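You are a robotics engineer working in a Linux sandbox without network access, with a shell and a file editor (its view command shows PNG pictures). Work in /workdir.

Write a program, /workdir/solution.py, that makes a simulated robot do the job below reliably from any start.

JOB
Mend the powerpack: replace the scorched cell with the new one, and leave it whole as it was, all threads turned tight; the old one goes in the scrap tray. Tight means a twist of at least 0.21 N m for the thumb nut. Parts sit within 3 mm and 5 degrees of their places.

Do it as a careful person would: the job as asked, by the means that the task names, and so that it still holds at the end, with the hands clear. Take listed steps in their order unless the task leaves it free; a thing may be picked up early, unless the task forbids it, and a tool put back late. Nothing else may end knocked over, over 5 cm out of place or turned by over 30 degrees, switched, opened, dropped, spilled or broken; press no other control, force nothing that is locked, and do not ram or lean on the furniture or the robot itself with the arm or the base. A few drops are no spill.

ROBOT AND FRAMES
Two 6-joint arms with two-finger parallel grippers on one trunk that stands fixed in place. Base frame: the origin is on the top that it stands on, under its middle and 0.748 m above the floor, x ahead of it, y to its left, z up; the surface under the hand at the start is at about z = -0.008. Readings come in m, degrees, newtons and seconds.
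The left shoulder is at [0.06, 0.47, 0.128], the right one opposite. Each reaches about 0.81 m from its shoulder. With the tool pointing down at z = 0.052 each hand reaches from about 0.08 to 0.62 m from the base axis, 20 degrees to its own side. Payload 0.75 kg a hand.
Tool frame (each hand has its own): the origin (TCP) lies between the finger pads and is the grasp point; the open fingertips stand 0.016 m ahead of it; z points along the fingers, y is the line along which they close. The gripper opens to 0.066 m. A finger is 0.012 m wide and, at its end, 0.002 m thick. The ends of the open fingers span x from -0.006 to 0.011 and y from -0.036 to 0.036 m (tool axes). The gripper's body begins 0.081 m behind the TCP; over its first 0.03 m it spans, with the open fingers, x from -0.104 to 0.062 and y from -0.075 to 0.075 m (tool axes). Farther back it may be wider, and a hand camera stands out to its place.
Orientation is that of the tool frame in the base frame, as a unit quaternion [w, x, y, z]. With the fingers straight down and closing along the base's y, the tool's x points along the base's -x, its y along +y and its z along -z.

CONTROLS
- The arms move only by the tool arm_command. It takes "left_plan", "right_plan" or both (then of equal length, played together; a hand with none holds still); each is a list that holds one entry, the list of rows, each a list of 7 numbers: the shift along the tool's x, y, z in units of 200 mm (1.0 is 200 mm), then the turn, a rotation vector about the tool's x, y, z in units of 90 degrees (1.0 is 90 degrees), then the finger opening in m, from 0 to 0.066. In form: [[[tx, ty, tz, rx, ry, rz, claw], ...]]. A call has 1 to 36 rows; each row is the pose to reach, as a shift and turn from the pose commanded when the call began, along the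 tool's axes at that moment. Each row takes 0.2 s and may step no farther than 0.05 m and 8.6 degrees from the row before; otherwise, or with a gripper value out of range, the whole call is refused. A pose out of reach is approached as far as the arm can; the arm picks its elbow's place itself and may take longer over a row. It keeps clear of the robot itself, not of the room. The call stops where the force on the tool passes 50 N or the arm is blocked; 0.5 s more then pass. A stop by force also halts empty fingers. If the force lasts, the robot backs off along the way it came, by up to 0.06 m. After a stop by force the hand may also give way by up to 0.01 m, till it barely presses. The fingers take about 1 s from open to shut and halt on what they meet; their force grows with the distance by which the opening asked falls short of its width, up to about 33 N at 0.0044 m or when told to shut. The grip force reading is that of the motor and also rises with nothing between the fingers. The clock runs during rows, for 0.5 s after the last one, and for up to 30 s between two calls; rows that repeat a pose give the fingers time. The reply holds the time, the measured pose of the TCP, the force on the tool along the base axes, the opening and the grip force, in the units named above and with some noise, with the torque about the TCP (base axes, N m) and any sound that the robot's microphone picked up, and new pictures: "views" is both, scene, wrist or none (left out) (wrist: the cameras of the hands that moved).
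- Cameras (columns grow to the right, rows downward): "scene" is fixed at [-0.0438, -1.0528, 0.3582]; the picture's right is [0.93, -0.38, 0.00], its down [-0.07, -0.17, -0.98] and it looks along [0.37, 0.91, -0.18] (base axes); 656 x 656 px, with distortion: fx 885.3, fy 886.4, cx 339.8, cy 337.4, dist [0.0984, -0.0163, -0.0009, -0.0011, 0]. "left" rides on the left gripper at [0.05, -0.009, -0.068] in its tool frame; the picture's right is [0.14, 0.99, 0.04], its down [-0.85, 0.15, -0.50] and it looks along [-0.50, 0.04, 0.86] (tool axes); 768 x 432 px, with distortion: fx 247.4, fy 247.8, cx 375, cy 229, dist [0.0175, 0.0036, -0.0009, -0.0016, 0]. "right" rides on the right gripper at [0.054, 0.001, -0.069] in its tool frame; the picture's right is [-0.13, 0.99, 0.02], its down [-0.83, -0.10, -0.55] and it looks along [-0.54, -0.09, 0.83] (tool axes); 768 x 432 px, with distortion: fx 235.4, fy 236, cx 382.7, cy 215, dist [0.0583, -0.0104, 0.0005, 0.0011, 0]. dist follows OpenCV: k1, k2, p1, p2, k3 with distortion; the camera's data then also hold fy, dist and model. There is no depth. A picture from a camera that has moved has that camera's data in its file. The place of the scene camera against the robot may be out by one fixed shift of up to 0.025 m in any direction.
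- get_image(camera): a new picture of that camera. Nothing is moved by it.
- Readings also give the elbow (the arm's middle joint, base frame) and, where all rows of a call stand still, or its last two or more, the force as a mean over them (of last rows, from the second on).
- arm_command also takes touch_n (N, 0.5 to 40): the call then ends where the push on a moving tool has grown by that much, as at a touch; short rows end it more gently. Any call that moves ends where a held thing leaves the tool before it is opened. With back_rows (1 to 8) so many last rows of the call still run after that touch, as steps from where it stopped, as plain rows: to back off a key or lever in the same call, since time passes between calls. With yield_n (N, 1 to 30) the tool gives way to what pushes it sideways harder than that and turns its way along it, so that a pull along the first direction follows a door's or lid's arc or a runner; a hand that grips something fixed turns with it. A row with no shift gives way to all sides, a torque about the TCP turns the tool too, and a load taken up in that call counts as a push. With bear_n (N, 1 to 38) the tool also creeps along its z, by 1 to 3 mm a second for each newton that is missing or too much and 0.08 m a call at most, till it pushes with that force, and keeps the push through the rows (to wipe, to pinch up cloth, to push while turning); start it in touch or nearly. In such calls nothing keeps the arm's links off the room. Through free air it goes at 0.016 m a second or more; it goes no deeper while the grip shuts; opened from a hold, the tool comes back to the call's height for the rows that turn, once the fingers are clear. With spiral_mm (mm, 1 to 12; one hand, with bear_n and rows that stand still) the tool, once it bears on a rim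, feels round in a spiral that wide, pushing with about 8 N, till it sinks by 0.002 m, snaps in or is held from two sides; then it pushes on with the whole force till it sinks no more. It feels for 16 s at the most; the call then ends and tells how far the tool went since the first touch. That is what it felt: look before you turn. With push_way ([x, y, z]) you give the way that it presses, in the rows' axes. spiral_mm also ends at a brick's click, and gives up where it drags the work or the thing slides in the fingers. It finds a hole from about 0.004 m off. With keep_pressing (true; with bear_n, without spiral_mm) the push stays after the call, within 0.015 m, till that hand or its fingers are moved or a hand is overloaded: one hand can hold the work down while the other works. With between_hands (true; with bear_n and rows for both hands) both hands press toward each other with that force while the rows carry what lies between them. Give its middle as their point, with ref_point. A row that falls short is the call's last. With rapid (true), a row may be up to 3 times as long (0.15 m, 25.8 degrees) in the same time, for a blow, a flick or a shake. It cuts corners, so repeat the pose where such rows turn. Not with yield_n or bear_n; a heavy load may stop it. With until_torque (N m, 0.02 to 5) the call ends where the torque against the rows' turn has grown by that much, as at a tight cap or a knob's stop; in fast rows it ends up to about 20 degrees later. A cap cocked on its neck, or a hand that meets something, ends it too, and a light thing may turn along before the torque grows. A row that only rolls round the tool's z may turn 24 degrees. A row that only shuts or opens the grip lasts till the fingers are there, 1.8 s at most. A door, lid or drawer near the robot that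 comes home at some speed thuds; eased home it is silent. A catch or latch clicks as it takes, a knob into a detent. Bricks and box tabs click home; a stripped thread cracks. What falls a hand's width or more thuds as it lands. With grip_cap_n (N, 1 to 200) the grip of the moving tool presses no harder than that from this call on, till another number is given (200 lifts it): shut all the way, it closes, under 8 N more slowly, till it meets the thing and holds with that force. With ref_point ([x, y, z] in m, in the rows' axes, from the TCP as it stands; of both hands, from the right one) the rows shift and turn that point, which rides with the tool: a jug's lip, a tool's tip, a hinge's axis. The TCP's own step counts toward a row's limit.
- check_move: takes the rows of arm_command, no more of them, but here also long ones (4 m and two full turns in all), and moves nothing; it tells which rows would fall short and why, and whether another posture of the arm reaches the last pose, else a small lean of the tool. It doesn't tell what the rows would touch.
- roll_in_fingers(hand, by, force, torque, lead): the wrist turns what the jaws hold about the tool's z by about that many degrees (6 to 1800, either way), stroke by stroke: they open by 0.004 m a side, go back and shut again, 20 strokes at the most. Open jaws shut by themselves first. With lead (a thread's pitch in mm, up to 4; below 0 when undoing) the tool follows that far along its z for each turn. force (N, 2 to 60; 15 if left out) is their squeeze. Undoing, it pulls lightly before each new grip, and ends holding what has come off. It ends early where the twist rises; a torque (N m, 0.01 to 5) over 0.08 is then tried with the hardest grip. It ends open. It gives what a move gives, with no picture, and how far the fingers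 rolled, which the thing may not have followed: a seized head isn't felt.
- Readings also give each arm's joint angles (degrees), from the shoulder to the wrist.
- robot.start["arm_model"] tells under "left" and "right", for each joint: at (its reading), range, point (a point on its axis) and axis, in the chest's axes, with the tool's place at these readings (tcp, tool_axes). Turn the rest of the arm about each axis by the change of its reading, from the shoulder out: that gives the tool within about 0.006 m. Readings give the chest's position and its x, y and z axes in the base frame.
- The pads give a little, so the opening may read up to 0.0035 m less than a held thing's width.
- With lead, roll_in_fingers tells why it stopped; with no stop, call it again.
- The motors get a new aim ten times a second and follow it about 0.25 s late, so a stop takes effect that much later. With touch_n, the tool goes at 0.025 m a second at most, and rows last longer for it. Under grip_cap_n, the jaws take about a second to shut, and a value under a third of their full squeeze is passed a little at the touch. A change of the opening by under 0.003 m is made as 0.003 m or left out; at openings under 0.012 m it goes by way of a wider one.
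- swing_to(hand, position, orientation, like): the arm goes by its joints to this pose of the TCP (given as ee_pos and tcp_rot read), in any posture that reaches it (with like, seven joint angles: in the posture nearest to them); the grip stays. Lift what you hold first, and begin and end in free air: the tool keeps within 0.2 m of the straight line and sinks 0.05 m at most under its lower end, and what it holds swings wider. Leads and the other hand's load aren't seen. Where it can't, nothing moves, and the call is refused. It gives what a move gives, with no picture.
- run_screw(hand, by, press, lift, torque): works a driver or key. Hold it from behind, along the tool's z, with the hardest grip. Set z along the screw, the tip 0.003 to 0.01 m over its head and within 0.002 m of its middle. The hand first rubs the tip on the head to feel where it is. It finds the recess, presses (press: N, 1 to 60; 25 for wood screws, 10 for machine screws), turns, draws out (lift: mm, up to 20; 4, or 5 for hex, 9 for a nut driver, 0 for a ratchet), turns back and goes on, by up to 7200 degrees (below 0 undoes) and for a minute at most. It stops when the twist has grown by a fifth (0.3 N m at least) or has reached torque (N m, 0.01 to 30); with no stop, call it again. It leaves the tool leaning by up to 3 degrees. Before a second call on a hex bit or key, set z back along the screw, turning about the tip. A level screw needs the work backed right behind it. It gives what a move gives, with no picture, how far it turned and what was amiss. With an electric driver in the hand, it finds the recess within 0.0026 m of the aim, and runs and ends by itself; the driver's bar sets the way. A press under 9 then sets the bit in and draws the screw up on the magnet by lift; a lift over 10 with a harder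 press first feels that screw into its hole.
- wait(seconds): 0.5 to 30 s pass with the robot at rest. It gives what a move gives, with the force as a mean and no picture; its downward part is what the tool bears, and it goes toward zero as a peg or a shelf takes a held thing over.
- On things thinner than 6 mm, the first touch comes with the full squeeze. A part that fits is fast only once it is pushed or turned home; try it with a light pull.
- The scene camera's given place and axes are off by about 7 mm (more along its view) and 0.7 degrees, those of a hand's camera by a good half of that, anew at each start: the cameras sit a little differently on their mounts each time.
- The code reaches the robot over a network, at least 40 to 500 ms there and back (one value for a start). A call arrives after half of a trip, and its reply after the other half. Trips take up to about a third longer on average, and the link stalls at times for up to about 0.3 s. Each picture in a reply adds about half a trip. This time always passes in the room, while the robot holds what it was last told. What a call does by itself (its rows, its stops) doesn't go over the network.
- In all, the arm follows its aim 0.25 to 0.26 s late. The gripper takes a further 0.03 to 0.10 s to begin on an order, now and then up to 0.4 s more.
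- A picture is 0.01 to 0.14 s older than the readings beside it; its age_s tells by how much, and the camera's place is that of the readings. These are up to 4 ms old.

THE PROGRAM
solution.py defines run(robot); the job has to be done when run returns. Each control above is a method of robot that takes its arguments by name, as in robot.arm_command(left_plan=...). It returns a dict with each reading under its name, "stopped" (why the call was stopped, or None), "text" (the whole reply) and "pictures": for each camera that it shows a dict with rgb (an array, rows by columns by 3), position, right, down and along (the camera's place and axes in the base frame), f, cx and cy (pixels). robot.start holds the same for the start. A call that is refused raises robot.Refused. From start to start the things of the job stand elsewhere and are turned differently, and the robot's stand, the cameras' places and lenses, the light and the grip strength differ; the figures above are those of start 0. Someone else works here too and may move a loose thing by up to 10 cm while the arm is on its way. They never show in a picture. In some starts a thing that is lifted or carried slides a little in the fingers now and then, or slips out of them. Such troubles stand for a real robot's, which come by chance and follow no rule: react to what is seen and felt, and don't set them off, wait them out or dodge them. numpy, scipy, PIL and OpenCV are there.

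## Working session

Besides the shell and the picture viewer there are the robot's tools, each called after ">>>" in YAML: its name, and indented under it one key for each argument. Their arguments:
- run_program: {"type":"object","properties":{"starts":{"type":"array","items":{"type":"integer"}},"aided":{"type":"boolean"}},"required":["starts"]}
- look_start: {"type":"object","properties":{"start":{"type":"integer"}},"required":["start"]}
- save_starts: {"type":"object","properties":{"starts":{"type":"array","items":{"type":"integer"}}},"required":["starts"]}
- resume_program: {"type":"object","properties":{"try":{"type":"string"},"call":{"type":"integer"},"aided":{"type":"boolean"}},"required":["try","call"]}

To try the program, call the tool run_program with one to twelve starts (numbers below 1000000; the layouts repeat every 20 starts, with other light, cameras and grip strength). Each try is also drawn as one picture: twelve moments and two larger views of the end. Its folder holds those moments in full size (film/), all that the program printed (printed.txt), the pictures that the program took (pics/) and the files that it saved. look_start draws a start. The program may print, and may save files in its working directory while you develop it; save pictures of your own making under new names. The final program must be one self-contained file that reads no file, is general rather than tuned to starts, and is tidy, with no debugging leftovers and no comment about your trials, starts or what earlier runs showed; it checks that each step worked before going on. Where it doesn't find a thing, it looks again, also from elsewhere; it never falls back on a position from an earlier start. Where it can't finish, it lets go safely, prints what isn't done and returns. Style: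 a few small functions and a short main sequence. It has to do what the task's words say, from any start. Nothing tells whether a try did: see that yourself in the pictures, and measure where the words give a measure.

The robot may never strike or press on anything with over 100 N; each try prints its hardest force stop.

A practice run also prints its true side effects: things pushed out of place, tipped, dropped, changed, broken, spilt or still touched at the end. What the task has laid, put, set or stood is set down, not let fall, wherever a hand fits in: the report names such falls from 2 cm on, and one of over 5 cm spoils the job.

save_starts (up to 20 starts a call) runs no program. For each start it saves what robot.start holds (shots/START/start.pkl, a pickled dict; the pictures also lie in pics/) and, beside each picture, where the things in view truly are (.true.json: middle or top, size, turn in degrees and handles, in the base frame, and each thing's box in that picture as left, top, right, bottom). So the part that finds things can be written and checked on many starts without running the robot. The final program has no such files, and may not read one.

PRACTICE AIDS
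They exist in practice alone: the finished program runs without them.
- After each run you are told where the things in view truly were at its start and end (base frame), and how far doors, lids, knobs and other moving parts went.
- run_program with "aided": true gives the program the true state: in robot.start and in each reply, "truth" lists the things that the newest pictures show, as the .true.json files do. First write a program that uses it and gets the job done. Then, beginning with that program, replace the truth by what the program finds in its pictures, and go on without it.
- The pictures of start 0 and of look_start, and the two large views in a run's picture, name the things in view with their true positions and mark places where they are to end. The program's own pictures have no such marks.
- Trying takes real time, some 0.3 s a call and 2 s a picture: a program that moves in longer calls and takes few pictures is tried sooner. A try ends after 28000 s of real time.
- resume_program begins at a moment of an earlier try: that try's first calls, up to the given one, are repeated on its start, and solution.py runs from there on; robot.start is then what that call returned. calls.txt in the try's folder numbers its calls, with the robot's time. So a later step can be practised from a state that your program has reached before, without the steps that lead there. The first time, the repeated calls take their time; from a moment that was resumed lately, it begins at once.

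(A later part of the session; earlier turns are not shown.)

```bash
cd /workdir; cat src/10_geometry.py src/20_shapes.py src/30_vision.py
```

```text
"""Mend the powerpack: strip it down, swap the scorched cell and build it up again.

Things are found by fitting edge models to the hand cameras' pictures. Each arm
is first calibrated on the pack, as its readings are some degrees off.
Poses are 4x4 matrices in metres; shapes are given in millimetres.
"""
from collections import namedtuple
from copy import copy
from functools import cached_property
from itertools import product

import cv2
import numpy as np
from numpy.linalg import inv, norm
from scipy.ndimage import distance_transform_edt, grey_opening, map_coordinates
from scipy.optimize import least_squares
from scipy.spatial import ConvexHull
from scipy.spatial.transform import Rotation

MM = 0.001
DEG = np.pi / 180
OPEN = 0.066
CHANCE = np.random.default_rng(0)


class Trouble(Exception):
    """A step did not work out."""


class Stopped(Trouble):
    """A motion was cut short."""


# ---------------------------------------------------------------- geometry

def pose(place=(0, 0, 0), turn=(0, 0, 0)):
    T = np.eye(4)
    T[:3, :3] = cv2.Rodrigues(np.array(turn, float))[0]
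    T[:3, 3] = place
    return T


def flat(x=0.0, y=0.0, z=0.0, yaw=0.0):
    return pose((x, y, z), (0, 0, yaw))


def down(place, yaw=0.0, lean=0.0):
    """A hand that points down, its camera facing along yaw, leaning that way."""
    return flat(*place, yaw) @ pose(turn=(0, np.pi - lean, 0))


def twist(T):
    return np.r_[T[:3, 3], Rotation.from_matrix(T[:3, :3]).as_rotvec()]


def carry(T, points):
    return np.asarray(points) @ T[:3, :3].T + T[:3, 3]


def lattice(*axes):
    return np.stack(np.meshgrid(*axes, indexing="ij"), -1).reshape(-1, len(axes))


def unit(v):
    return v / np.maximum(norm(v, axis=-1, keepdims=True), 1e-12)


def wrap(angle, period=2 * np.pi):
    return (angle + period / 2) % period - period / 2


def yaw_of(T):
    return np.arctan2(T[1, 0], T[0, 0])


def tilt_of(T):
    return np.arccos(np.clip(T[2, 2], -1, 1))


def level(T, z=None):
    return flat(T[0, 3], T[1, 3], T[2, 3] if z is None else z, yaw_of(T))


def apart(A, B):
    return norm(A[:2, 3] - B[:2, 3])


def gap_between(A, B):
    """The shift and turn from A to B in base axes."""
    return np.r_[B[:3, 3] - A[:3, 3], Rotation.from_matrix(B[:3, :3] @ A[:3, :3].T).as_rotvec()]


def stride(A, B):
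    """How far two poses lie apart on the table, a turn counting as at the end of the pack."""
    return norm(gap_between(A, B) * (1, 1, 0, 0, 0, 0.1))


def between(A, B, share):
    step = twist(inv(A) @ B) * share
    return A @ pose(step[:3], step[3:])


# ---------------------------------------------------------------- shapes

def ring(radius, x=0.0, y=0.0, corners=24):
    a = (np.arange(corners) + 0.5) * 2 * np.pi / corners
    return np.c_[x + radius * np.cos(a), y + radius * np.sin(a)]


def rect(length, width, x=0.0, y=0.0):
    return np.array([(1, 1), (-1, 1), (-1, -1), (1, -1)]) * (length / 2, width / 2) + (x, y)


def prism(outline, foot, top, rounding=0.0, creases=False):
    """A convex solid: its planes, and its edges (ends, both faces' normals, crease flag, radius)."""
    n = len(outline)
    low, high = (np.c_[outline, np.full(n, z)] * MM for z in (foot, top))
    up = np.tile((0, 0, 1.0), (n, 1))
    side = unit(np.cross(np.roll(low, -1, 0) - low, up))
    planes = np.r_[np.c_[side, (side * low).sum(1)], [(0, 0, 1, top * MM), (0, 0, -1, -foot * MM)]]
    planes[:, 3] -= 0.3 * rounding * MM
    flag, radius = np.full(n, creases), np.full(n, rounding * MM)
    return planes, np.r_[np.c_[high, np.roll(high, -1, 0), up, side, flag, radius],
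                         np.c_[low, np.roll(low, -1, 0), -up, side, flag, radius],
                         np.c_[low, high, side, np.roll(side, 1, 0), flag & (n <= 8), radius * (n == 4)]]


def mark(outline, z, facing=1.0):
    """An outline on a face, such as the rim of a hole."""
    points = np.c_[outline, np.full(len(outline), z)] * MM
    normal = np.tile((0, 0, facing), (len(outline), 1))
    return None, np.c_[points, np.roll(points, -1, 0), normal, normal, np.tile((1, 0), (len(outline), 1))]


def hull(points):
    planes = np.unique(ConvexHull(np.array(points) * MM).equations.round(7), axis=0)
    return planes * (1, 1, 1, -1), np.zeros((0, 14))


def fingers(gap):
    """The fingers' bulk, with the outline of their tips as the hand's camera sees it."""
    bulk = ([(11, -1, 15.5), (-1, -1, 15.5), (11.5, 2.5, 15.5), (-1, 2.5, 15.5), (20, 20, -25),
             (20, 2.5, -25), (-32, 7, -75), (-32, 45, -75), (20, 45, -75), (20, 7, -75)],
            [(20, 6, -22), (20, 22, -22), (27, 42, -36), (27, 8, -36), (30, 48, -75), (30, 7, -75),
             (-8, 48, -75), (-8, 10, -22)])
    lines = (((8.9, 0, 14.3), (-1.1, 0, 14.3)), ((-1.1, 0, 14.3), (-14.6, 3.6, -25)),
             ((8.9, 1.1, 14.3), (13.5, 10.7, -8)))
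    both = [lambda p, side=side: (np.array(p) + (0, gap / 2 / MM, 0)) * (1, side, 1) for side in (1, -1)]
    edges = [np.r_[put(line).ravel() * MM, 1, 0, 0, 1, 0, 0, 1, 0] for put in both for line in lines]
    return [hull(put(points)) for put in both for points in bulk], [(None, np.array(edges))]


def holes(z):
    return [mark(ring(3.4, x), z) for x in STUDS]


def moved(pieces, x=0.0, z=0.0):
    shift = np.array([x, 0, z]) * MM
    return [(None if planes is None else np.c_[planes[:, :3], planes[:, 3] + planes[:, :3] @ shift],
             edges + np.r_[shift, shift, np.zeros(8)]) for planes, edges in pieces]


ENDS = (1, -1)
STUDS = (88.0, -88.0)
STUD_TOP = 129.5
SEATS = (np.arange(6) - 2.5) * 25
SHAPES = {
    "base": [prism(rect(220, 72), 0, 10, 0.7)] + [prism(ring(2.45, x), 10, 129.2) for x in STUDS]
            + [prism(ring(11.3, x), 10, 28) for x in SEATS],
    "bar": [prism(rect(196, 36), 0, 8, 0.6, True), mark(rect(140, 8.1), 8)] + holes(8),
    "pad": [prism(rect(196, 36), 0, 10, 0.6, True)] + holes(10),
    "board": [prism(rect(196, 40), 0, 3, 1.3)] + [prism(ring(7, x), 3, 13, 0, True) for x in STUDS] + holes(13)
             + [prism(rect(16, 30, 55 * e), 3, 12.2, 0.4, True) for e in ENDS]
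             + [prism(rect(14, 22, 20 * e), 3, 10.1, 0.3) for e in ENDS],
    "hood": [prism(rect(212, 56), 0, 99, 0.7, True)] + holes(99),
    "handle": [prism(rect(85, 24), 22.4, 34, 3.1)] + [prism(rect(11.6, 24, 48.4 * e), 0, 34, 3) for e in ENDS]
              + [prism(rect(50, 24, 79 * e), 0, 8, 1.2) for e in ENDS] + holes(8),
    "nut": [prism(ring(14.5, corners=8), 4, 17, 0, True), prism(ring(7.4), 0, 4, 0, True), mark(ring(3.2), 17)],
    "cell": [prism(ring(9), 0.5, 63, 0.7), mark(ring(7.25), 64), mark(ring(3.8), 64.8)],
    "stud": [prism(ring(2.9), 0, 11.8)],
    "tray": [prism(rect(135, 96), 0, 29)],
    "mast": [prism(ring(48), -10, 50), prism(ring(30), 50, 120)]
            + [prism(rect(100, 70, 65 - 0.8 * z), z, z + 50) for z in range(120, 450, 50)],
    "arm's foot": [prism(rect(320, 215, -50), -10, 15), prism(ring(75), 15, 80), prism(ring(50), 80, 300)],
}
SHAPES["old cell"] = SHAPES["cell"]
ON_PACK = dict(SHAPES, nut=[prism(ring(13.9), 4, 17), mark(ring(3.2), 17)])

# A thing is pinched at a height where it has a width, the fingers opening wider by the clearance.
# A plate may be pinched anywhere within its play, and also edgewise, at a height where it has a thickness.
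Pinch = namedtuple("Pinch", "height width clearance symmetry play edge thickness", defaults=(1, 0, 0, 0))
PINCHES = {
    "bar": Pinch(8.5, 36, 16, 1, 65, 4, 8), "pad": Pinch(10, 36, 16, 1, 65, 5, 10),
    "board": Pinch(5.5, 40, 16, 1, 73, 1.5, 3), "handle": Pinch(23, 24, 18, 1, 46, 28, 11.6),
    "hood": Pinch(76, 56, 14, 1, 40), "pack": Pinch(90, 56, 14), "nut": Pinch(10.5, 27, 9, 8),
    "cell": Pinch(44, 18, 22, 18), "old cell": Pinch(44, 18, 22, 18),
}


class Body:
    """A rigid thing: convex solids and edges, a pose, a size factor and its home (x, z) on the pack."""

    support = 0.35  # the share of its edges that a picture has to show
    free = 0.0  # how far a nut is sure to turn before it bears
    astray = False  # whether it has left the place where it was last seen or put

    def __init__(self, kind, T=np.eye(4), size=1.0, pieces=None, home=None):
        self.kind, self.T, self.size, self.home = kind, T, size, home
        self.shape(pieces or SHAPES[kind])

    def shape(self, pieces):
        self.pieces = pieces
        self.solids = [planes for planes, _ in pieces if planes is not None]
        self.edges = np.vstack([edges for _, edges in pieces])

    def filling(self, counts=(7, 2, 3), margin=-6 * MM):
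        """A lattice that fills its bounding box, in its own frame."""
        corners = self.edges[:, :3]
        return lattice(*map(np.linspace, corners.min(0) - margin, corners.max(0) + margin, counts))

    @property
    def pinch(self):
        return PINCHES[self.kind]

    @property
    def middle(self):
        return self.world(self.filling().mean(0))

    def foot(self, T):
        """The height of its lowest point at that pose."""
        return carry(T, self.edges[:, :3] * self.size)[:, 2].min()

    def tumbles(self, T):
        """The pose rolled over in steps; the nut, whose bulk shows no heading, also faces all ways."""
        centre = pose(self.filling().mean(0) * self.size)
        if self.kind == "nut":
            turns = [(roll, yaw) for roll in (0, 180) for yaw in (0, 22)] + [(90, yaw) for yaw in range(0, 360, 30)]
            T = level(T @ centre) @ inv(centre)
        else:
            turns = [(roll, 0) for roll in range(0, 360, 30)]
        return [T @ centre @ flat(yaw=yaw) @ pose(turn=(roll, 0, 0)) @ inv(centre) for roll, yaw in np.radians(turns)]

    def patches(self):
        """Kinds of colour, each with the points that show it."""
        return [(self.kind, self.filling())]

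    def local(self, points):
        return carry(inv(self.T), points) / self.size

    def world(self, points):
        return carry(self.T, np.asarray(points) * self.size)

    def distance(self, points):
        """How near each point comes to the boxes round its pieces."""
        points = self.local(points)
        boxes = [(edges[:, :3].min(0), edges[:, :3].max(0)) for planes, edges in self.pieces if planes is not None]
        return self.size * np.min([norm(points - points.clip(*box), axis=-1) for box in boxes], axis=0)

    def hides(self, eye, points):
        """Which of the points lie behind this body as seen from the eye."""
        eye = self.local(eye)
        rays = self.local(points) - eye
        hidden = np.zeros(len(points), bool)
        for planes in self.solids:
            slope = rays @ planes[:, :3].T + 1e-15
            meets = (planes[:, 3] - 0.3 * MM - planes[:, :3] @ eye) / slope
            hidden |= np.where(slope < 0, meets, 0).max(1) < np.where(slope > 0, meets, 1).min(1)
        return hidden

    def outline(self, eye, spacing):
        """Points and directions, in its own frame, along the edges that face the eye."""
        eye, edges = self.local(eye), self.edges
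        sight, one, two = eye - edges[:, :3], edges[:, 6:9], edges[:, 9:12]
        facing = sum((sight * normal).sum(1) > 0 for normal in (one, two))
        rim = unit(np.cross(sight, edges[:, 3:6] - edges[:, :3]))
        outward = unit(np.where(facing[:, None] == 1, rim * (rim * (one + two)).sum(1, keepdims=True), one + two))
        ends = edges[:, :6] + np.tile(edges[:, 13:] * (outward - one - two), 2)
        first, last = np.hsplit(ends[(facing == 1) | (facing * edges[:, 12] > 0)], 2)
        lengths = norm(unit(first - eye) - unit(last - eye), axis=1)
        starts = np.r_[0, np.cumsum(lengths)]
        along = np.arange(spacing / 2, starts[-1], spacing)
        k = np.searchsorted(starts, along) - 1
        spans = last[k] - first[k]
        return first[k] + spans * ((along - starts[k]) / lengths[k])[:, None], unit(spans)


class Pack(Body):
    """The base together with the parts that sit on it at present."""

    def __init__(self):
        super().__init__("pack", pieces=SHAPES["base"])
        self.cells = [Body("cell", home=(x, 10)) for x in SEATS]
        self.layers = [Body(kind, home=(0, z))
                       for kind, z in (("bar", 75), ("pad", 83), ("board", 93), ("hood", 10), ("handle", 109))]
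        self.nuts = [Body("nut", home=(x, 117)) for x in STUDS]
        self.stack(self.cells + self.layers + self.nuts)

    def stack(self, parts):
        self.parts, self.support = parts, 0.52 if self.layers[0] in parts else 0.42
        self.shape(SHAPES["base"] + [piece for part in parts for piece in moved(ON_PACK[part.kind], *part.home)])

    def patches(self):
        covers = [k for k, part in enumerate(self.parts) if part in self.layers[:4]]
        return [(part.kind, part.filling() + np.insert(part.home, 1, 0) * MM) for part in self.parts[covers[-1]:]] \
            if covers else [("base", Body("base", pieces=SHAPES["base"][:1]).filling())]

    def seat(self, part):
        x, z = np.array(part.home) * MM * self.size
        return self.T @ flat(x, 0, z)

    def seats(self, part):
        """Whether the part lies in its seat; a nut may ride on the top of its stud."""
        gap = gap_between(self.seat(part), part.T)
        in_line = part.pinch.symmetry > 1 or abs(wrap(gap[5], np.pi)) < 4 * DEG
        low = gap[2] < (12 if part in self.nuts else 5) * MM
        return in_line and low and norm(gap[:2]) < 5 * MM and tilt_of(part.T) < 12 * DEG


# ---------------------------------------------------------------- vision

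STANDING = np.array([20 * MM, 20 * MM, 3 * MM, 0.5 * DEG, 0.5 * DEG, 20 * DEG])
UNCALIBRATED = np.repeat([20 * MM, 6 * DEG], 3)
TUMBLED = np.repeat([20 * MM, 20 * DEG], 3)

COLOURS = {  # hue and its spread in degrees, least saturation, range of brightness against the table
    "hood": (18, 25, 0.35, 0.2, 9), "tray": (0, 30, 0.35, 0.3, 9),
    "bar": (355, 25, 0.3, 0.3, 9), "pad": (52, 25, 0.3, 0.3, 9), "board": (222, 30, 0.4, 0.3, 9),
    "cell": (155, 35, 0.25, 0.15, 1.2), "old cell": (20, 40, 0.12, 0, 0.8), "handle": (0, 180, 0, 0, 0.6),
    "base": (0, 180, 0, 0, 0.7), "nut": (0, 180, 0, 0.7, 9),
}


class View:
    """One picture with its camera's pose, the table's colour in it and the bodies that block its sight."""

    def __init__(self, picture, T=None):
        self.picture, self.T, self.table, self.blinds, self.masks = picture, T, None, [], {}
        self.rgb = cv2.GaussianBlur(picture["rgb"].astype(np.float32), (0, 0), 0.7)
        self.dist = np.array(picture.get("dist", np.zeros(5)), float)
        self.focal = np.array([picture["f"], picture.get("fy", picture["f"])])
        self.centre = np.array([picture["cx"], picture["cy"]])

    @property
    def eye(self):
        return self.T[:3, 3]

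    def project(self, points):
        seen = (points - self.eye) @ self.T[:3, :3]
        depth = np.maximum(seen[..., 2], 1e-4)
        x, y = seen[..., 0] / depth, seen[..., 1] / depth
        k1, k2, p1, p2, _ = self.dist
        r = np.minimum(x * x + y * y, 3.5)
        grow = 1 + k1 * r + k2 * r * r + 2 * np.clip(p1 * y + p2 * x, -0.1, 0.1)
        return np.stack([x * grow + p2 * r, y * grow + p1 * r], -1) * self.focal + self.centre

    def read(self, image, points):
        return sample(image, self.project(points))

    def shows(self, points, bodies=()):
        pixels = self.project(points)
        shown = ((pixels > 4) & (pixels < np.array(self.rgb.shape[1::-1]) - 5)).all(-1)
        for body in self.blinds + list(bodies):
            shown[shown] = ~body.hides(self.eye, points[shown])
        return shown

    def edges_near(self, body, others, reach):
        """The body's edge points in sight, their normals, and the places and strengths of edges along these."""
        points, ways = body.outline(self.eye, 3 / self.focal[0])
        shown = self.shows(body.world(points), [body, *others])
        points, ways = points[shown], ways[shown]
        pixels = self.project(body.world(points))
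        tangent = unit(self.project(body.world(points + 1e-4 * ways)) - pixels)
        normal = tangent[:, ::-1] * (1, -1)
        steps = np.arange(-reach - 2, reach + 3.0)
        grid = pixels[:, None] + steps[:, None] * normal[:, None]
        profile = sum(sample(self.rgb, grid + k * tangent[:, None]) for k in (-1.5, 0, 1.5)) / 3
        slope = norm(profile[:, 2:] - profile[:, :-2], axis=2)
        contrast = norm(np.log((profile[:, 3:-1] + 30) / (profile[:, 1:-3] + 30)), axis=2)
        a, b, c = slope[:, :-2], slope[:, 1:-1], slope[:, 2:]
        peak = (b > a) & (b >= c)
        offsets = steps[2:-2] + np.where(peak, (a - c) / np.minimum(a - 2 * b + c, -1e-6) / 2, 0)
        return points, normal, (pixels * normal).sum(1)[:, None] + offsets, peak * np.clip(5 * contrast - 0.2, 0, 1)

    def pulls(self, body, spread, points, normal, places, strengths):
        """A row for each edge point: how it moves with the body's pose, its miss and its weight."""
        nudged = body.world(points) + 1e-5 * np.r_[np.zeros((1, 3)), body.T[:3, :3].T][:, None]
        across = (self.project(nudged) * normal).sum(-1)
        slopes, misses = (across[1:] - across[0]).T / 1e-5, places - across[0][:, None]
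        weights = strengths * np.exp(-(misses / spread) ** 2 / 2)
        best = np.arange(len(points)), weights.argmax(1)
        return np.c_[np.c_[slopes, np.cross(points * body.size, slopes), misses[best]] / (2 * spread), weights[best]]

    @cached_property
    def bare(self):
        """The mask of the bare table top."""
        tint = np.log((cv2.GaussianBlur(self.rgb, (0, 0), 0.8) + 5) / (self.table + 5))
        alike = (tint.std(2) < 0.045) & (tint.mean(2) > -0.8)
        return cv2.morphologyEx(alike.astype(np.float32), cv2.MORPH_OPEN, np.ones((5, 5)))

    def coloured(self, kind):
        if kind not in self.masks:
            hue, spread, saturation, darkest, brightest = COLOURS[kind]
            hsv = cv2.cvtColor(self.rgb, cv2.COLOR_RGB2HSV)
            brightness = np.cbrt(((self.rgb + 5) / (self.table + 5)).prod(2))
            mask = ((np.abs(wrap(hsv[..., 0] - hue, 360)) <= spread) & (hsv[..., 1] >= saturation)
                    & (brightness > darkest) & (brightness < brightest))
            self.masks[kind] = np.pad((mask * (1 - self.bare))[1:-1, 1:-1], 1)
        return self.masks[kind]

    def colour_share(self, body, others=()):
        """How much of the body shows its colours; a body that is mostly hidden gets little."""
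        shares = []
        for kind, points in body.patches():
            shown = self.shows(body.world(points), others)
            hits = self.read(self.coloured(kind), body.world(points))
            shares.append(hits[shown].sum() / max(shown.sum(), len(shown) / 2))
        return np.mean(shares)

    def probes(self, body):
        """Groups of the body's points, each with the mask on which it should lie."""
        groups = [(self.coloured(kind), points) for kind, points in body.patches()]
        groups += [(1 - self.bare, body.filling()),
                   ((1 - groups[0][0] + 2 * self.bare) / 3, body.filling((5, 2, 2), 6 * MM))]
        return [(cv2.GaussianBlur(mask, (0, 0), 2) + 0.02, points) for mask, points in groups]


def fit(views, body, others, slack):
    """Draw the body's edges onto the pictures'; returns the share of them that found support."""
    first, prior = body.T, np.diag(slack ** -2.0)
    for reach in (9, 5, 3, 2):
        edges = [view.edges_near(body, others, reach) for view in views]
        for spread in reach * np.array([0.6, 0.5, 0.4, 0.35]):
            pulls = np.vstack([view.pulls(body, spread, *near) for view, near in zip(views, edges)])
            sums = pulls[:, :6].T @ (pulls[:, :7] * pulls[:, 7:])
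            step = np.linalg.solve(sums[:, :6] + prior, sums[:, 6] - prior @ twist(inv(first) @ body.T))
            body.T = body.T @ pose(step[:3], step[3:])
    return pulls[:, 7].sum() / (len(pulls) + 4 * len(views)) * (len(pulls) >= 10)


def wrong_way_up(views, cell):
    """Whether a sound cell's pose has its ends mixed up: its foot is green like its sleeve, its cap is not."""
    doubt = 0.0
    for view, end in product(views, ENDS):
        points = cell.world(np.insert(ring(3), 2, 32 + 32 * end, axis=1) * MM)
        facing = max(end * unit(view.eye - points[0]) @ cell.T[:3, 2] - 0.2, 0)
        doubt += end * facing * view.shows(points) @ (view.read(view.coloured("cell"), points) - 0.5)
    return doubt > 0


def match(views, body, guesses, others, slack, by_colour=False):
    """Fit from each guess and move the body to the best outcome. Returns its score, 0 if none will do."""
    outcomes = [(0.0, body.T)]
    for k, guess in enumerate(guesses):
        body.T = guess
        edges = fit(views, body, others, slack) + 0.02 * (k == 0)
        if edges > body.support and not (by_colour and body.kind == "cell" and wrong_way_up(views, body)):
            colours = max(view.colour_share(body, others) for view in views) if by_colour else 1
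            outcomes.append((edges * colours ** 0.3 * (colours > 0.25), body.T))
    score, body.T = max(outcomes, key=lambda outcome: outcome[0])
    return score


def search(views, body, others, radius, slack):
    """The likeliest poses near the body's last place: trial poses climb onto its colours."""
    centre, tumbled = body.filling().mean(0), slack is TUMBLED
    probes = {view: view.probes(body) for view in views}

    def score(trials):
        turns = Rotation.from_euler("xyz", trials[:, 3:]).inv().as_matrix() * body.size
        return sum(np.prod([sample(mask, view.project((points - centre) @ turns + trials[:, None, :3])).mean(1)
                            for mask, points in probes[view]], axis=0) for view in views)

    span = np.arange(-radius, radius, 0.01)
    heights = np.arange(0, 0.13, 0.018) if tumbled else np.linspace(-0.7, 0.7, 3) * slack[2]
    seeds = lattice(span, span, heights) + body.middle
    seeds = seeds[sum(view.shows(seeds) * view.read(probes[view][0][0], seeds) for view in views) > 0.4 * len(views)]
    trials = np.c_[CHANCE.choice(np.r_[seeds, [body.middle]], 1600), CHANCE.uniform(0, 7, (1600, 3)) * (tumbled, 0, 1)]
    trials = trials[np.argsort(-score(trials))[:400]]
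    scores, strides = score(trials), (0.015, 0.015, 0.01 * tumbled, 0.5 * tumbled, 0.15 * tumbled, 0.4)
    for share in np.geomspace(1, 0.05, 40):
        tried = trials + CHANCE.normal(size=trials.shape) * strides * share
        new = score(tried)
        trials[new > scores], scores = tried[new > scores], np.maximum(new, scores)
    found = []
    while len(found) < 3 and scores.max() > 0.02:
        best = trials[scores.argmax()]
        scores[norm(trials[:, :3] - best[:3], axis=1) < 0.025] = 0
        if all(other.distance(best[:3]) > MM for other in others):
            found.append(pose(best[:3], Rotation.from_euler("xyz", best[3:]).as_rotvec()) @ pose(-centre * body.size))
    return found


def find(views, body, others=(), radius=0.15, slack=STANDING, hints=()):
    """Seek the body at its last place and round it; returns the score."""
    last, places = body.T, search(views, body, others, radius, slack)
    if slack is TUMBLED:
        guesses = [guess for T in places for guess in body.tumbles(T)]
    else:
        guesses = [guess for T in places for guess in around(T)]
    score = match(views, body, [*around(last), *hints, *guesses], others, slack, True)
    body.T = body.T @ flat(yaw=np.pi * (body.T[:3, 0] @ last[:3, 0] < 0))
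    return score


def sample(image, pixels):
    grid = np.resize(np.clip(pixels, -9, 9999).astype(np.float32), (pixels.size // 200 + 1, 100, 2))
    values = cv2.remap(image, grid, None, cv2.INTER_LINEAR, borderMode=cv2.BORDER_REPLICATE)
    return np.resize(values, pixels.shape[:-1] + image.shape[2:])


def camera_pose(picture):
    axes = np.array([picture["right"], picture["down"], picture["along"]], float).T
    return pose(picture["position"], Rotation.from_matrix(axes).as_rotvec())


def around(T, spread=4 * MM):
    """The pose and four neighbours of it, as first guesses."""
    return [T] + [T @ flat(x * spread, y * spread) for x, y in product(ENDS, ENDS)]
```

```bash
cd /workdir; cat src/40_arm.py src/45_calib.py
```

```text
# ---------------------------------------------------------------- arms

JOINTS = [0, 1, 3, 4, 5, 6]
SHOULDER, ROLL = np.eye(6)[[1, 5]]
NEAR, REACH = 0.25, 0.585  # of the wrist from the shoulder; any nearer, and the elbow swings out behind the table
PRESS = 1.35 * DEG
STIFFNESS = 200.0  # of the shoulder and the elbow, in N m a radian
PAYLOAD = 7.0
SHAKE = np.array([0.7, 0.0, -1.2, 1.2, 1.5, 1.4]) * DEG


class Arm:
    """One arm: its kinematics, its calibration and its motions, in true poses."""

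    def __init__(self, robot, side, lean):
        self.robot, self.side, self.lean, start = robot, side, lean, robot.start
        model, chest = start["arm_model"][side], np.array(start["chest position"])
        self.zero = np.radians(model["at"])[JOINTS]
        self.limits = np.radians(model["range"])[JOINTS]
        self.limits[4, 0] = 8 * DEG  # the wrist cannot pass through its stretched pose
        self.points = np.array(model["point"])[JOINTS] + chest
        self.axes = unit(np.array(model["axis"])[JOINTS])
        self.tool = pose(model["tcp"] + chest, Rotation.from_matrix(np.array(model["tool_axes"]).T).as_rotvec())
        self.points[5], self.axes[5] = self.tool[:3, 3], self.tool[:3, 2] * np.sign(self.axes[5] @ self.tool[:3, 2])
        self.shoulder = self.points[1]
        self.inward = -np.sign(self.shoulder[1])
        self.errors, self.table_colour = np.zeros(15), None
        self.mount = inv(self.read_pose(start)) @ camera_pose(start["pictures"][side])
        self.claw, self.span, self.load, self.grip = OPEN, 0.0, None, None
        self.note(start)
        self.aim = self.q

    def forward(self, q):
        """The tool's pose as the motors read it, and its Jacobian."""
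        T, axes, points = np.eye(4), [], []
        for axis, point, angle in zip(self.axes, self.points, q - self.zero):
            axes.append(T[:3, :3] @ axis)
            points.append(carry(T, point))
            hinge = pose(turn=axis * angle)
            hinge[:3, 3] = point - hinge[:3, :3] @ point
            T = T @ hinge
        T = T @ self.tool
        return T, np.c_[np.cross(axes, T[:3, 3] - points), axes].T

    def true(self, q):
        return pose(self.errors[6:9]) @ self.forward(q + self.errors[:6])[0]

    def camera(self, q):
        return self.true(q) @ pose(self.errors[9:12], self.errors[12:15]) @ self.mount

    def bearing(self, place):
        return np.arctan2(place[1] - self.shoulder[1], place[0] - self.shoulder[0])

    def out(self, turn, radius, z):
        """The place at that radius from the shoulder, turned from ahead toward the other arm."""
        return np.r_[self.shoulder[:2] + radius * np.array([np.cos(turn), self.inward * np.sin(turn)]), z]

    def wrist(self, T):
        """The way from the shoulder to the wrist."""
        return carry(T, (0, 0, -0.2)) - self.shoulder

    def within(self, T, z, radius=REACH):
        """The pose at that height, with the wrist drawn in to the radius, or as the arm's length demands."""
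        T = flat(z=z - T[2, 3]) @ T
        wrist = self.wrist(T)
        span = max(NEAR, min(norm(wrist[:2]), radius, np.sqrt(REACH ** 2 - wrist[2] ** 2)))
        return flat(*(unit(wrist[:2]) * span - wrist[:2])) @ T

    def joints(self, T, margin=2 * DEG):
        """The joint readings that put the hand truly at T, or None."""
        goal, bearing = pose(-self.errors[6:9]) @ T, self.bearing(T[:3, 3])
        roll = wrap(bearing - np.arctan2(-T[0, 1], T[1, 1]))
        q = np.array([self.inward * bearing, 0.3, 1.2, 0, 1.5, self.inward * roll])
        for _ in range(16):
            now, jacobian = self.forward(q)
            miss = gap_between(now, goal)
            if np.abs(miss).max() < 1e-5:
                q -= self.errors[:6]
                return q if (np.abs(q - self.limits.mean(1)) < np.ptp(self.limits, axis=1) / 2 - margin).all() else None
            step = np.linalg.solve(jacobian.T @ jacobian + 1e-7 * np.eye(6), jacobian.T @ miss)
            q += step * min(1, 0.6 / np.abs(step).max())
        return None

    def solve(self, T):
        q = self.joints(T)
        if q is None:
            raise Trouble(f"the {self.side} hand cannot reach {T[:3, 3].round(3)}")
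        return q

    def read_pose(self, reply):
        w, x, y, z = reply[self.side + "_tcp_rot"]
        return pose(reply[self.side + "_ee_pos"], Rotation.from_quat([x, y, z, w]).as_rotvec())

    def note(self, reply):
        """Take in the readings; the tool's place sharpens the coarse joint angles."""
        q = np.radians(reply[self.side + "_joint angles"])[JOINTS]
        now, jacobian = self.forward(q)
        trust = np.repeat([10.0, 1.2], 3)
        self.q = q + np.linalg.lstsq(np.r_[jacobian * trust[:, None], np.eye(6)],
                                     np.r_[gap_between(now, self.read_pose(reply)) * trust, np.zeros(6)], rcond=None)[0]
        self.reply, self.gap = reply, reply[self.side + "_finger_gap"]

    @property
    def hand(self):
        return self.true(self.q)

    def play(self, aims, claws=None, **options):
        """Command the joint aims, one a row."""
        claws = np.clip(claws or [self.claw] * len(aims), 0, OPEN).tolist()
        self.claw = claws[-1]
        for first in range(0, len(aims), 36):
            batch, origin = aims[first:first + 36], inv(self.forward(self.aim)[0])
            steps = [twist(origin @ self.forward(q)[0]) / np.repeat([0.2, np.pi / 2], 3) for q in batch]
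            plan = [[step.tolist() + [claw] for step, claw in zip(steps, claws[first:])]]
            self.note(self.robot.arm_command(**{self.side + "_plan": plan}, **options))
            self.aim = batch[-1]
            why = self.reply["stopped"] or "out of reach" * ("out of reach" in self.reply["text"])
            if why:
                self.anchor()
                raise Stopped(why)

    def anchor(self):
        """Command the present pose in absolute terms, since rows only give steps."""
        self.aim, T = self.q, self.forward(self.q)[0]
        x, y, z, w = Rotation.from_matrix(T[:3, :3]).as_quat().tolist()
        self.note(self.robot.swing_to(hand=self.side, position=T[:3, 3].tolist(), orientation=[w, x, y, z]))

    def set_claw(self, opening):
        self.play([self.poised()] * 3, [self.claw, opening, opening])

    def holds(self):
        """Whether the fingers are shut on something as wide as the span that they went for."""
        return self.claw == 0 and abs(self.gap + MM - self.span) < min(3.5 * MM, self.span / 2)

    def lead(self, q, ways=0.0):
        """How far the aims lie off joints that move these ways, by their sag and their friction."""
        radius = norm(self.forward(q)[0][:2, 3] - self.shoulder[:2])
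        return np.radians(np.array([0, 0.33 - 3.5 * radius, -0.5, 0.06, 0.1, 0])
                          + np.array([0.13, 0.3 + 1.65 * radius, 0.5, 0.15, 0.25, 0.1]) * ways)

    def poised(self):
        """The aim that leaves every joint in the middle of its friction."""
        return self.q + self.lead(self.q)

    def steady(self, bear=0.0):
        """The present aim, but for the shoulder: it bears down by a share of its friction."""
        return self.aim + SHOULDER * (self.q + self.lead(self.q, bear) - self.aim)

    def rests(self):
        """Whether something bears the hand up."""
        return self.aim[1] - self.steady(1)[1] > 0.75 * DEG

    def follow(self, path, pace=0.03):
        """Go along joint waypoints, easing in and out; pace is about the metres a row."""
        path = np.vstack([np.linspace(a, b, 8) for a, b in zip([self.q, *path], path)])
        steps = np.array([self.forward(a)[1] @ (b - a) for a, b in zip(path, path[1:])])
        marks = np.r_[0, np.cumsum(np.maximum(norm(steps[:, :3], axis=1), 0.32 * norm(steps[:, 3:], axis=1)) + 1e-9)]
        speeds = []
        while sum(speeds) < marks[-1]:
            speeds.insert(len(speeds) // 2, min(pace, 0.003 * (len(speeds) + 1)))
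        along = np.cumsum(speeds) / sum(speeds) * marks[-1]
        lead, last, aims = np.clip(self.aim - self.q, self.lead(self.q, -1), self.lead(self.q, 1)), self.q, []
        for q in np.array([np.interp(along, marks, column) for column in path.T]).T:
            lead = lead + (self.lead(q, np.sign(q - last)) - lead) * np.minimum(0.6, np.abs(q - last) / (0.4 * DEG))
            aims.append(q + lead)
            last = q
        self.play(aims + aims[-1:])

    def slide(self, T):
        """Go slowly and in a straight line."""
        count = int(norm(self.hand[:3, 3] - T[:3, 3]) / 0.02) + 1
        self.follow([self.solve(between(self.hand, T, k / count)) for k in range(1, count + 1)], 0.008)

    def haul(self, T):
        """Drag a heavy thing to T, bearing part of its weight; the aim runs ahead by what the hand falls short."""
        ahead = np.zeros(6)
        for _ in range(4):
            shares = np.linspace(0, 1, int(stride(self.hand, T) / 0.007) + 3)
            path = [self.solve(between(self.hand, T, share)) for share in shares]
            ways = np.sign(path[-1] - path[0])
            self.play([q + self.lead(q, ways) + PAYLOAD * self.forward(q)[1][2] / STIFFNESS + ahead for q in path])
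            if stride(self.hand, T) < 0.004:
                return
            miss = np.clip(gap_between(self.hand, T), *np.outer(ENDS[::-1], (0.012, 0.012, 0, 0, 0, 0.1)))
            ahead += np.linalg.solve(self.forward(self.q)[1], miss)

    def look(self):
        view = View(self.robot.get_image(camera=self.side)["pictures"][self.side])
        view.q, view.gap = self.q, self.gap
        if self.load:
            self.load.T = self.hand @ self.grip
        return self.place(view)

    def place(self, view):
        """Give the view its pose by the present calibration."""
        view.T, view.table = self.camera(view.q), self.table_colour
        view.blinds = [Body("fingers", self.true(view.q), pieces=fingers(view.gap)[0])]
        return view

    def hover(self, goal, height):
        """The goal's joints with only the shoulder raised."""
        return self.solve(goal) - SHOULDER * height / norm(goal[:2, 3] - self.shoulder[:2])

    def landing(self, goal, point):
        """The joints at which the shoulder alone brings the hand's point to its goal's height."""
        q = self.q.copy()
        for _ in range(3):
            now = carry(self.true(q), point)
            q[1] += (now[2] - carry(goal, point)[2]) / norm(now[:2] - self.shoulder[:2])
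        return q

    def settle(self, goal, point=(0, 0, 0), tolerance=0.5 * MM, tries=6):
        """Shake the sticky joints into place, so that lowering the shoulder alone leads to the goal."""
        target, lead, middle = self.solve(goal), self.lead(self.q), self.poised()
        for attempt in range(tries):
            q = self.landing(goal, point)
            now, jacobian = self.true(q), self.forward(q + self.errors[:6])[1]
            jacobian[:3] += np.cross(jacobian[3:].T, now[:3, :3] @ point).T
            miss = gap_between(now @ pose(point), goal @ pose(point))
            if norm(miss[3:5]) > 0.9 * DEG and attempt < tries - 3 or norm(miss[:2]) > 3 * MM:
                wanted, moving = target, SHAKE != 0
            else:
                wanted = q + np.r_[0, 0, 0, np.linalg.solve(jacobian[[0, 1, 5], 3:], miss[[0, 1, 5]])]
                moving = np.abs(wanted - q) * (0, 0, 0, 0.2, 0.2, 0.1) > tolerance
            if not moving.any():
                return
            middle = np.where(moving, wanted + lead, middle)
            self.play([middle + moving * SHAKE * (-1) ** k * (1 - k / 9) for k in range(10)])
            lead += moving * 0.3 * (wanted - self.q)

    def dip(self, goal, point=(0, 0, 0), press=-0.5 * DEG):
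        """Lower the shoulder alone to the goal's height, or till the hand rests; press is an angle beyond."""
        start = self.steady()
        end = self.steady(1) + self.landing(goal, point) - self.q + press * SHOULDER
        for _ in range(4):
            self.play([*np.linspace(start, end, int(abs(end[1] - start[1]) / (0.4 * DEG)) + 2), end])
            missing = self.landing(goal, point) - self.q
            if missing[1] < 0.1 * DEG or self.rests():
                return
            start, end = end, end + missing



# ---------------------------------------------------------------- calibration

DOUBTS = np.r_[np.array([2, 1, 1.5, 3, 3, 3]) * DEG, np.array([3, 3, 3, 1.2, 0.5, 0.5]) * MM, [0.3 * DEG] * 3,
               0.1, 0.1, 0.01, 0.5, 0.05]


def place_camera(arm, views):
    """Place the camera on the hand by the outline of the fingers in its pictures."""
    views, outline, outcomes = [View(view.picture, arm.mount) for view in views], fingers(views[0].gap)[1], []
    for shift in MM * lattice(range(-6, 7, 4), range(-6, 7, 4), range(-14, 15, 7)):
        tips = Body("fingers", pose(arm.mount[:3, :3] @ shift), pieces=outline)
        outcomes.append((fit(views, tips, (), np.repeat([4 * MM, 0.11 * DEG], 3)), tips.T))
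    arm.mount = inv(max(outcomes, key=lambda outcome: outcome[0])[1]) @ arm.mount


def table_colour(views):
    """The colour of the table top, which is bluish."""
    ground = lattice(np.arange(0.2, 0.44, 0.01), np.arange(-0.55, 0.55, 0.01), [0])
    colours = np.vstack([view.read(view.rgb, ground)[view.shows(ground)] for view in views])
    blueness = (colours[:, 2] + 5) / (colours[:, 0] + 5)
    return np.median(colours[blueness > np.quantile(blueness, 0.25)], axis=0)


def adjust(arm, pack, sightings, measure):
    """Choose the arm's errors so that its sightings agree; with measure, the pack's place and size too."""
    first, middle = level(pack.T, 0), flat(z=0.1)
    doubts = DOUBTS[:20 if measure else 15]

    def misses(x):
        arm.errors, found = x[:15], [x / doubts]
        if measure:
            pack.T, pack.size = first @ flat(*x[15:19]), 1 + x[19]
        for q, seen in sightings:
            seen = flat(*seen[:3, 3] * (pack.size - 1)) @ seen @ middle
            noise = np.repeat([0.5 * MM, 0.25 * DEG], 3) * max(norm(seen[:3, 3]) / 0.25, 1) ** 2
            found.append(twist(inv(pack.T @ middle) @ arm.camera(q) @ seen) / noise)
        return np.concatenate(found)

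    left = misses(least_squares(misses, 0 * doubts, x_scale=doubts, loss="soft_l1", f_scale=2).x)
    return norm(left[len(doubts):].reshape(-1, 6), axis=1)


def calibrate(arm, pack, views, measure, afresh=False):
    """Calibrate the arm on those views that show the pack, leaving out the ones that disagree."""
    found = []
    for view in map(arm.place, views):
        ghost = copy(pack)
        if afresh:
            score = find([view], ghost, (), 0.35, UNCALIBRATED)
        else:
            score = match([view], ghost, around(pack.T), (), UNCALIBRATED)
        found += [(score, view, ghost.T)] * bool(score)
    if afresh and measure and found:
        pack.T = max(found, key=lambda outcome: outcome[0])[2]
    sightings = []
    for _, view, T in found:
        seen = inv(view.T) @ T @ flat(yaw=np.pi * (T[:3, 0] @ pack.T[:3, 0] < 0))
        sightings.append((view.q, flat(*seen[:3, 3] * (1 / pack.size - 1)) @ seen))
    while len(sightings) >= 2:
        misses = adjust(arm, pack, sightings, measure)
        if misses.max() < 6:
            return
        del sightings[misses.argmax()]
    raise Trouble(f"the {arm.side} camera does not see the pack")
```

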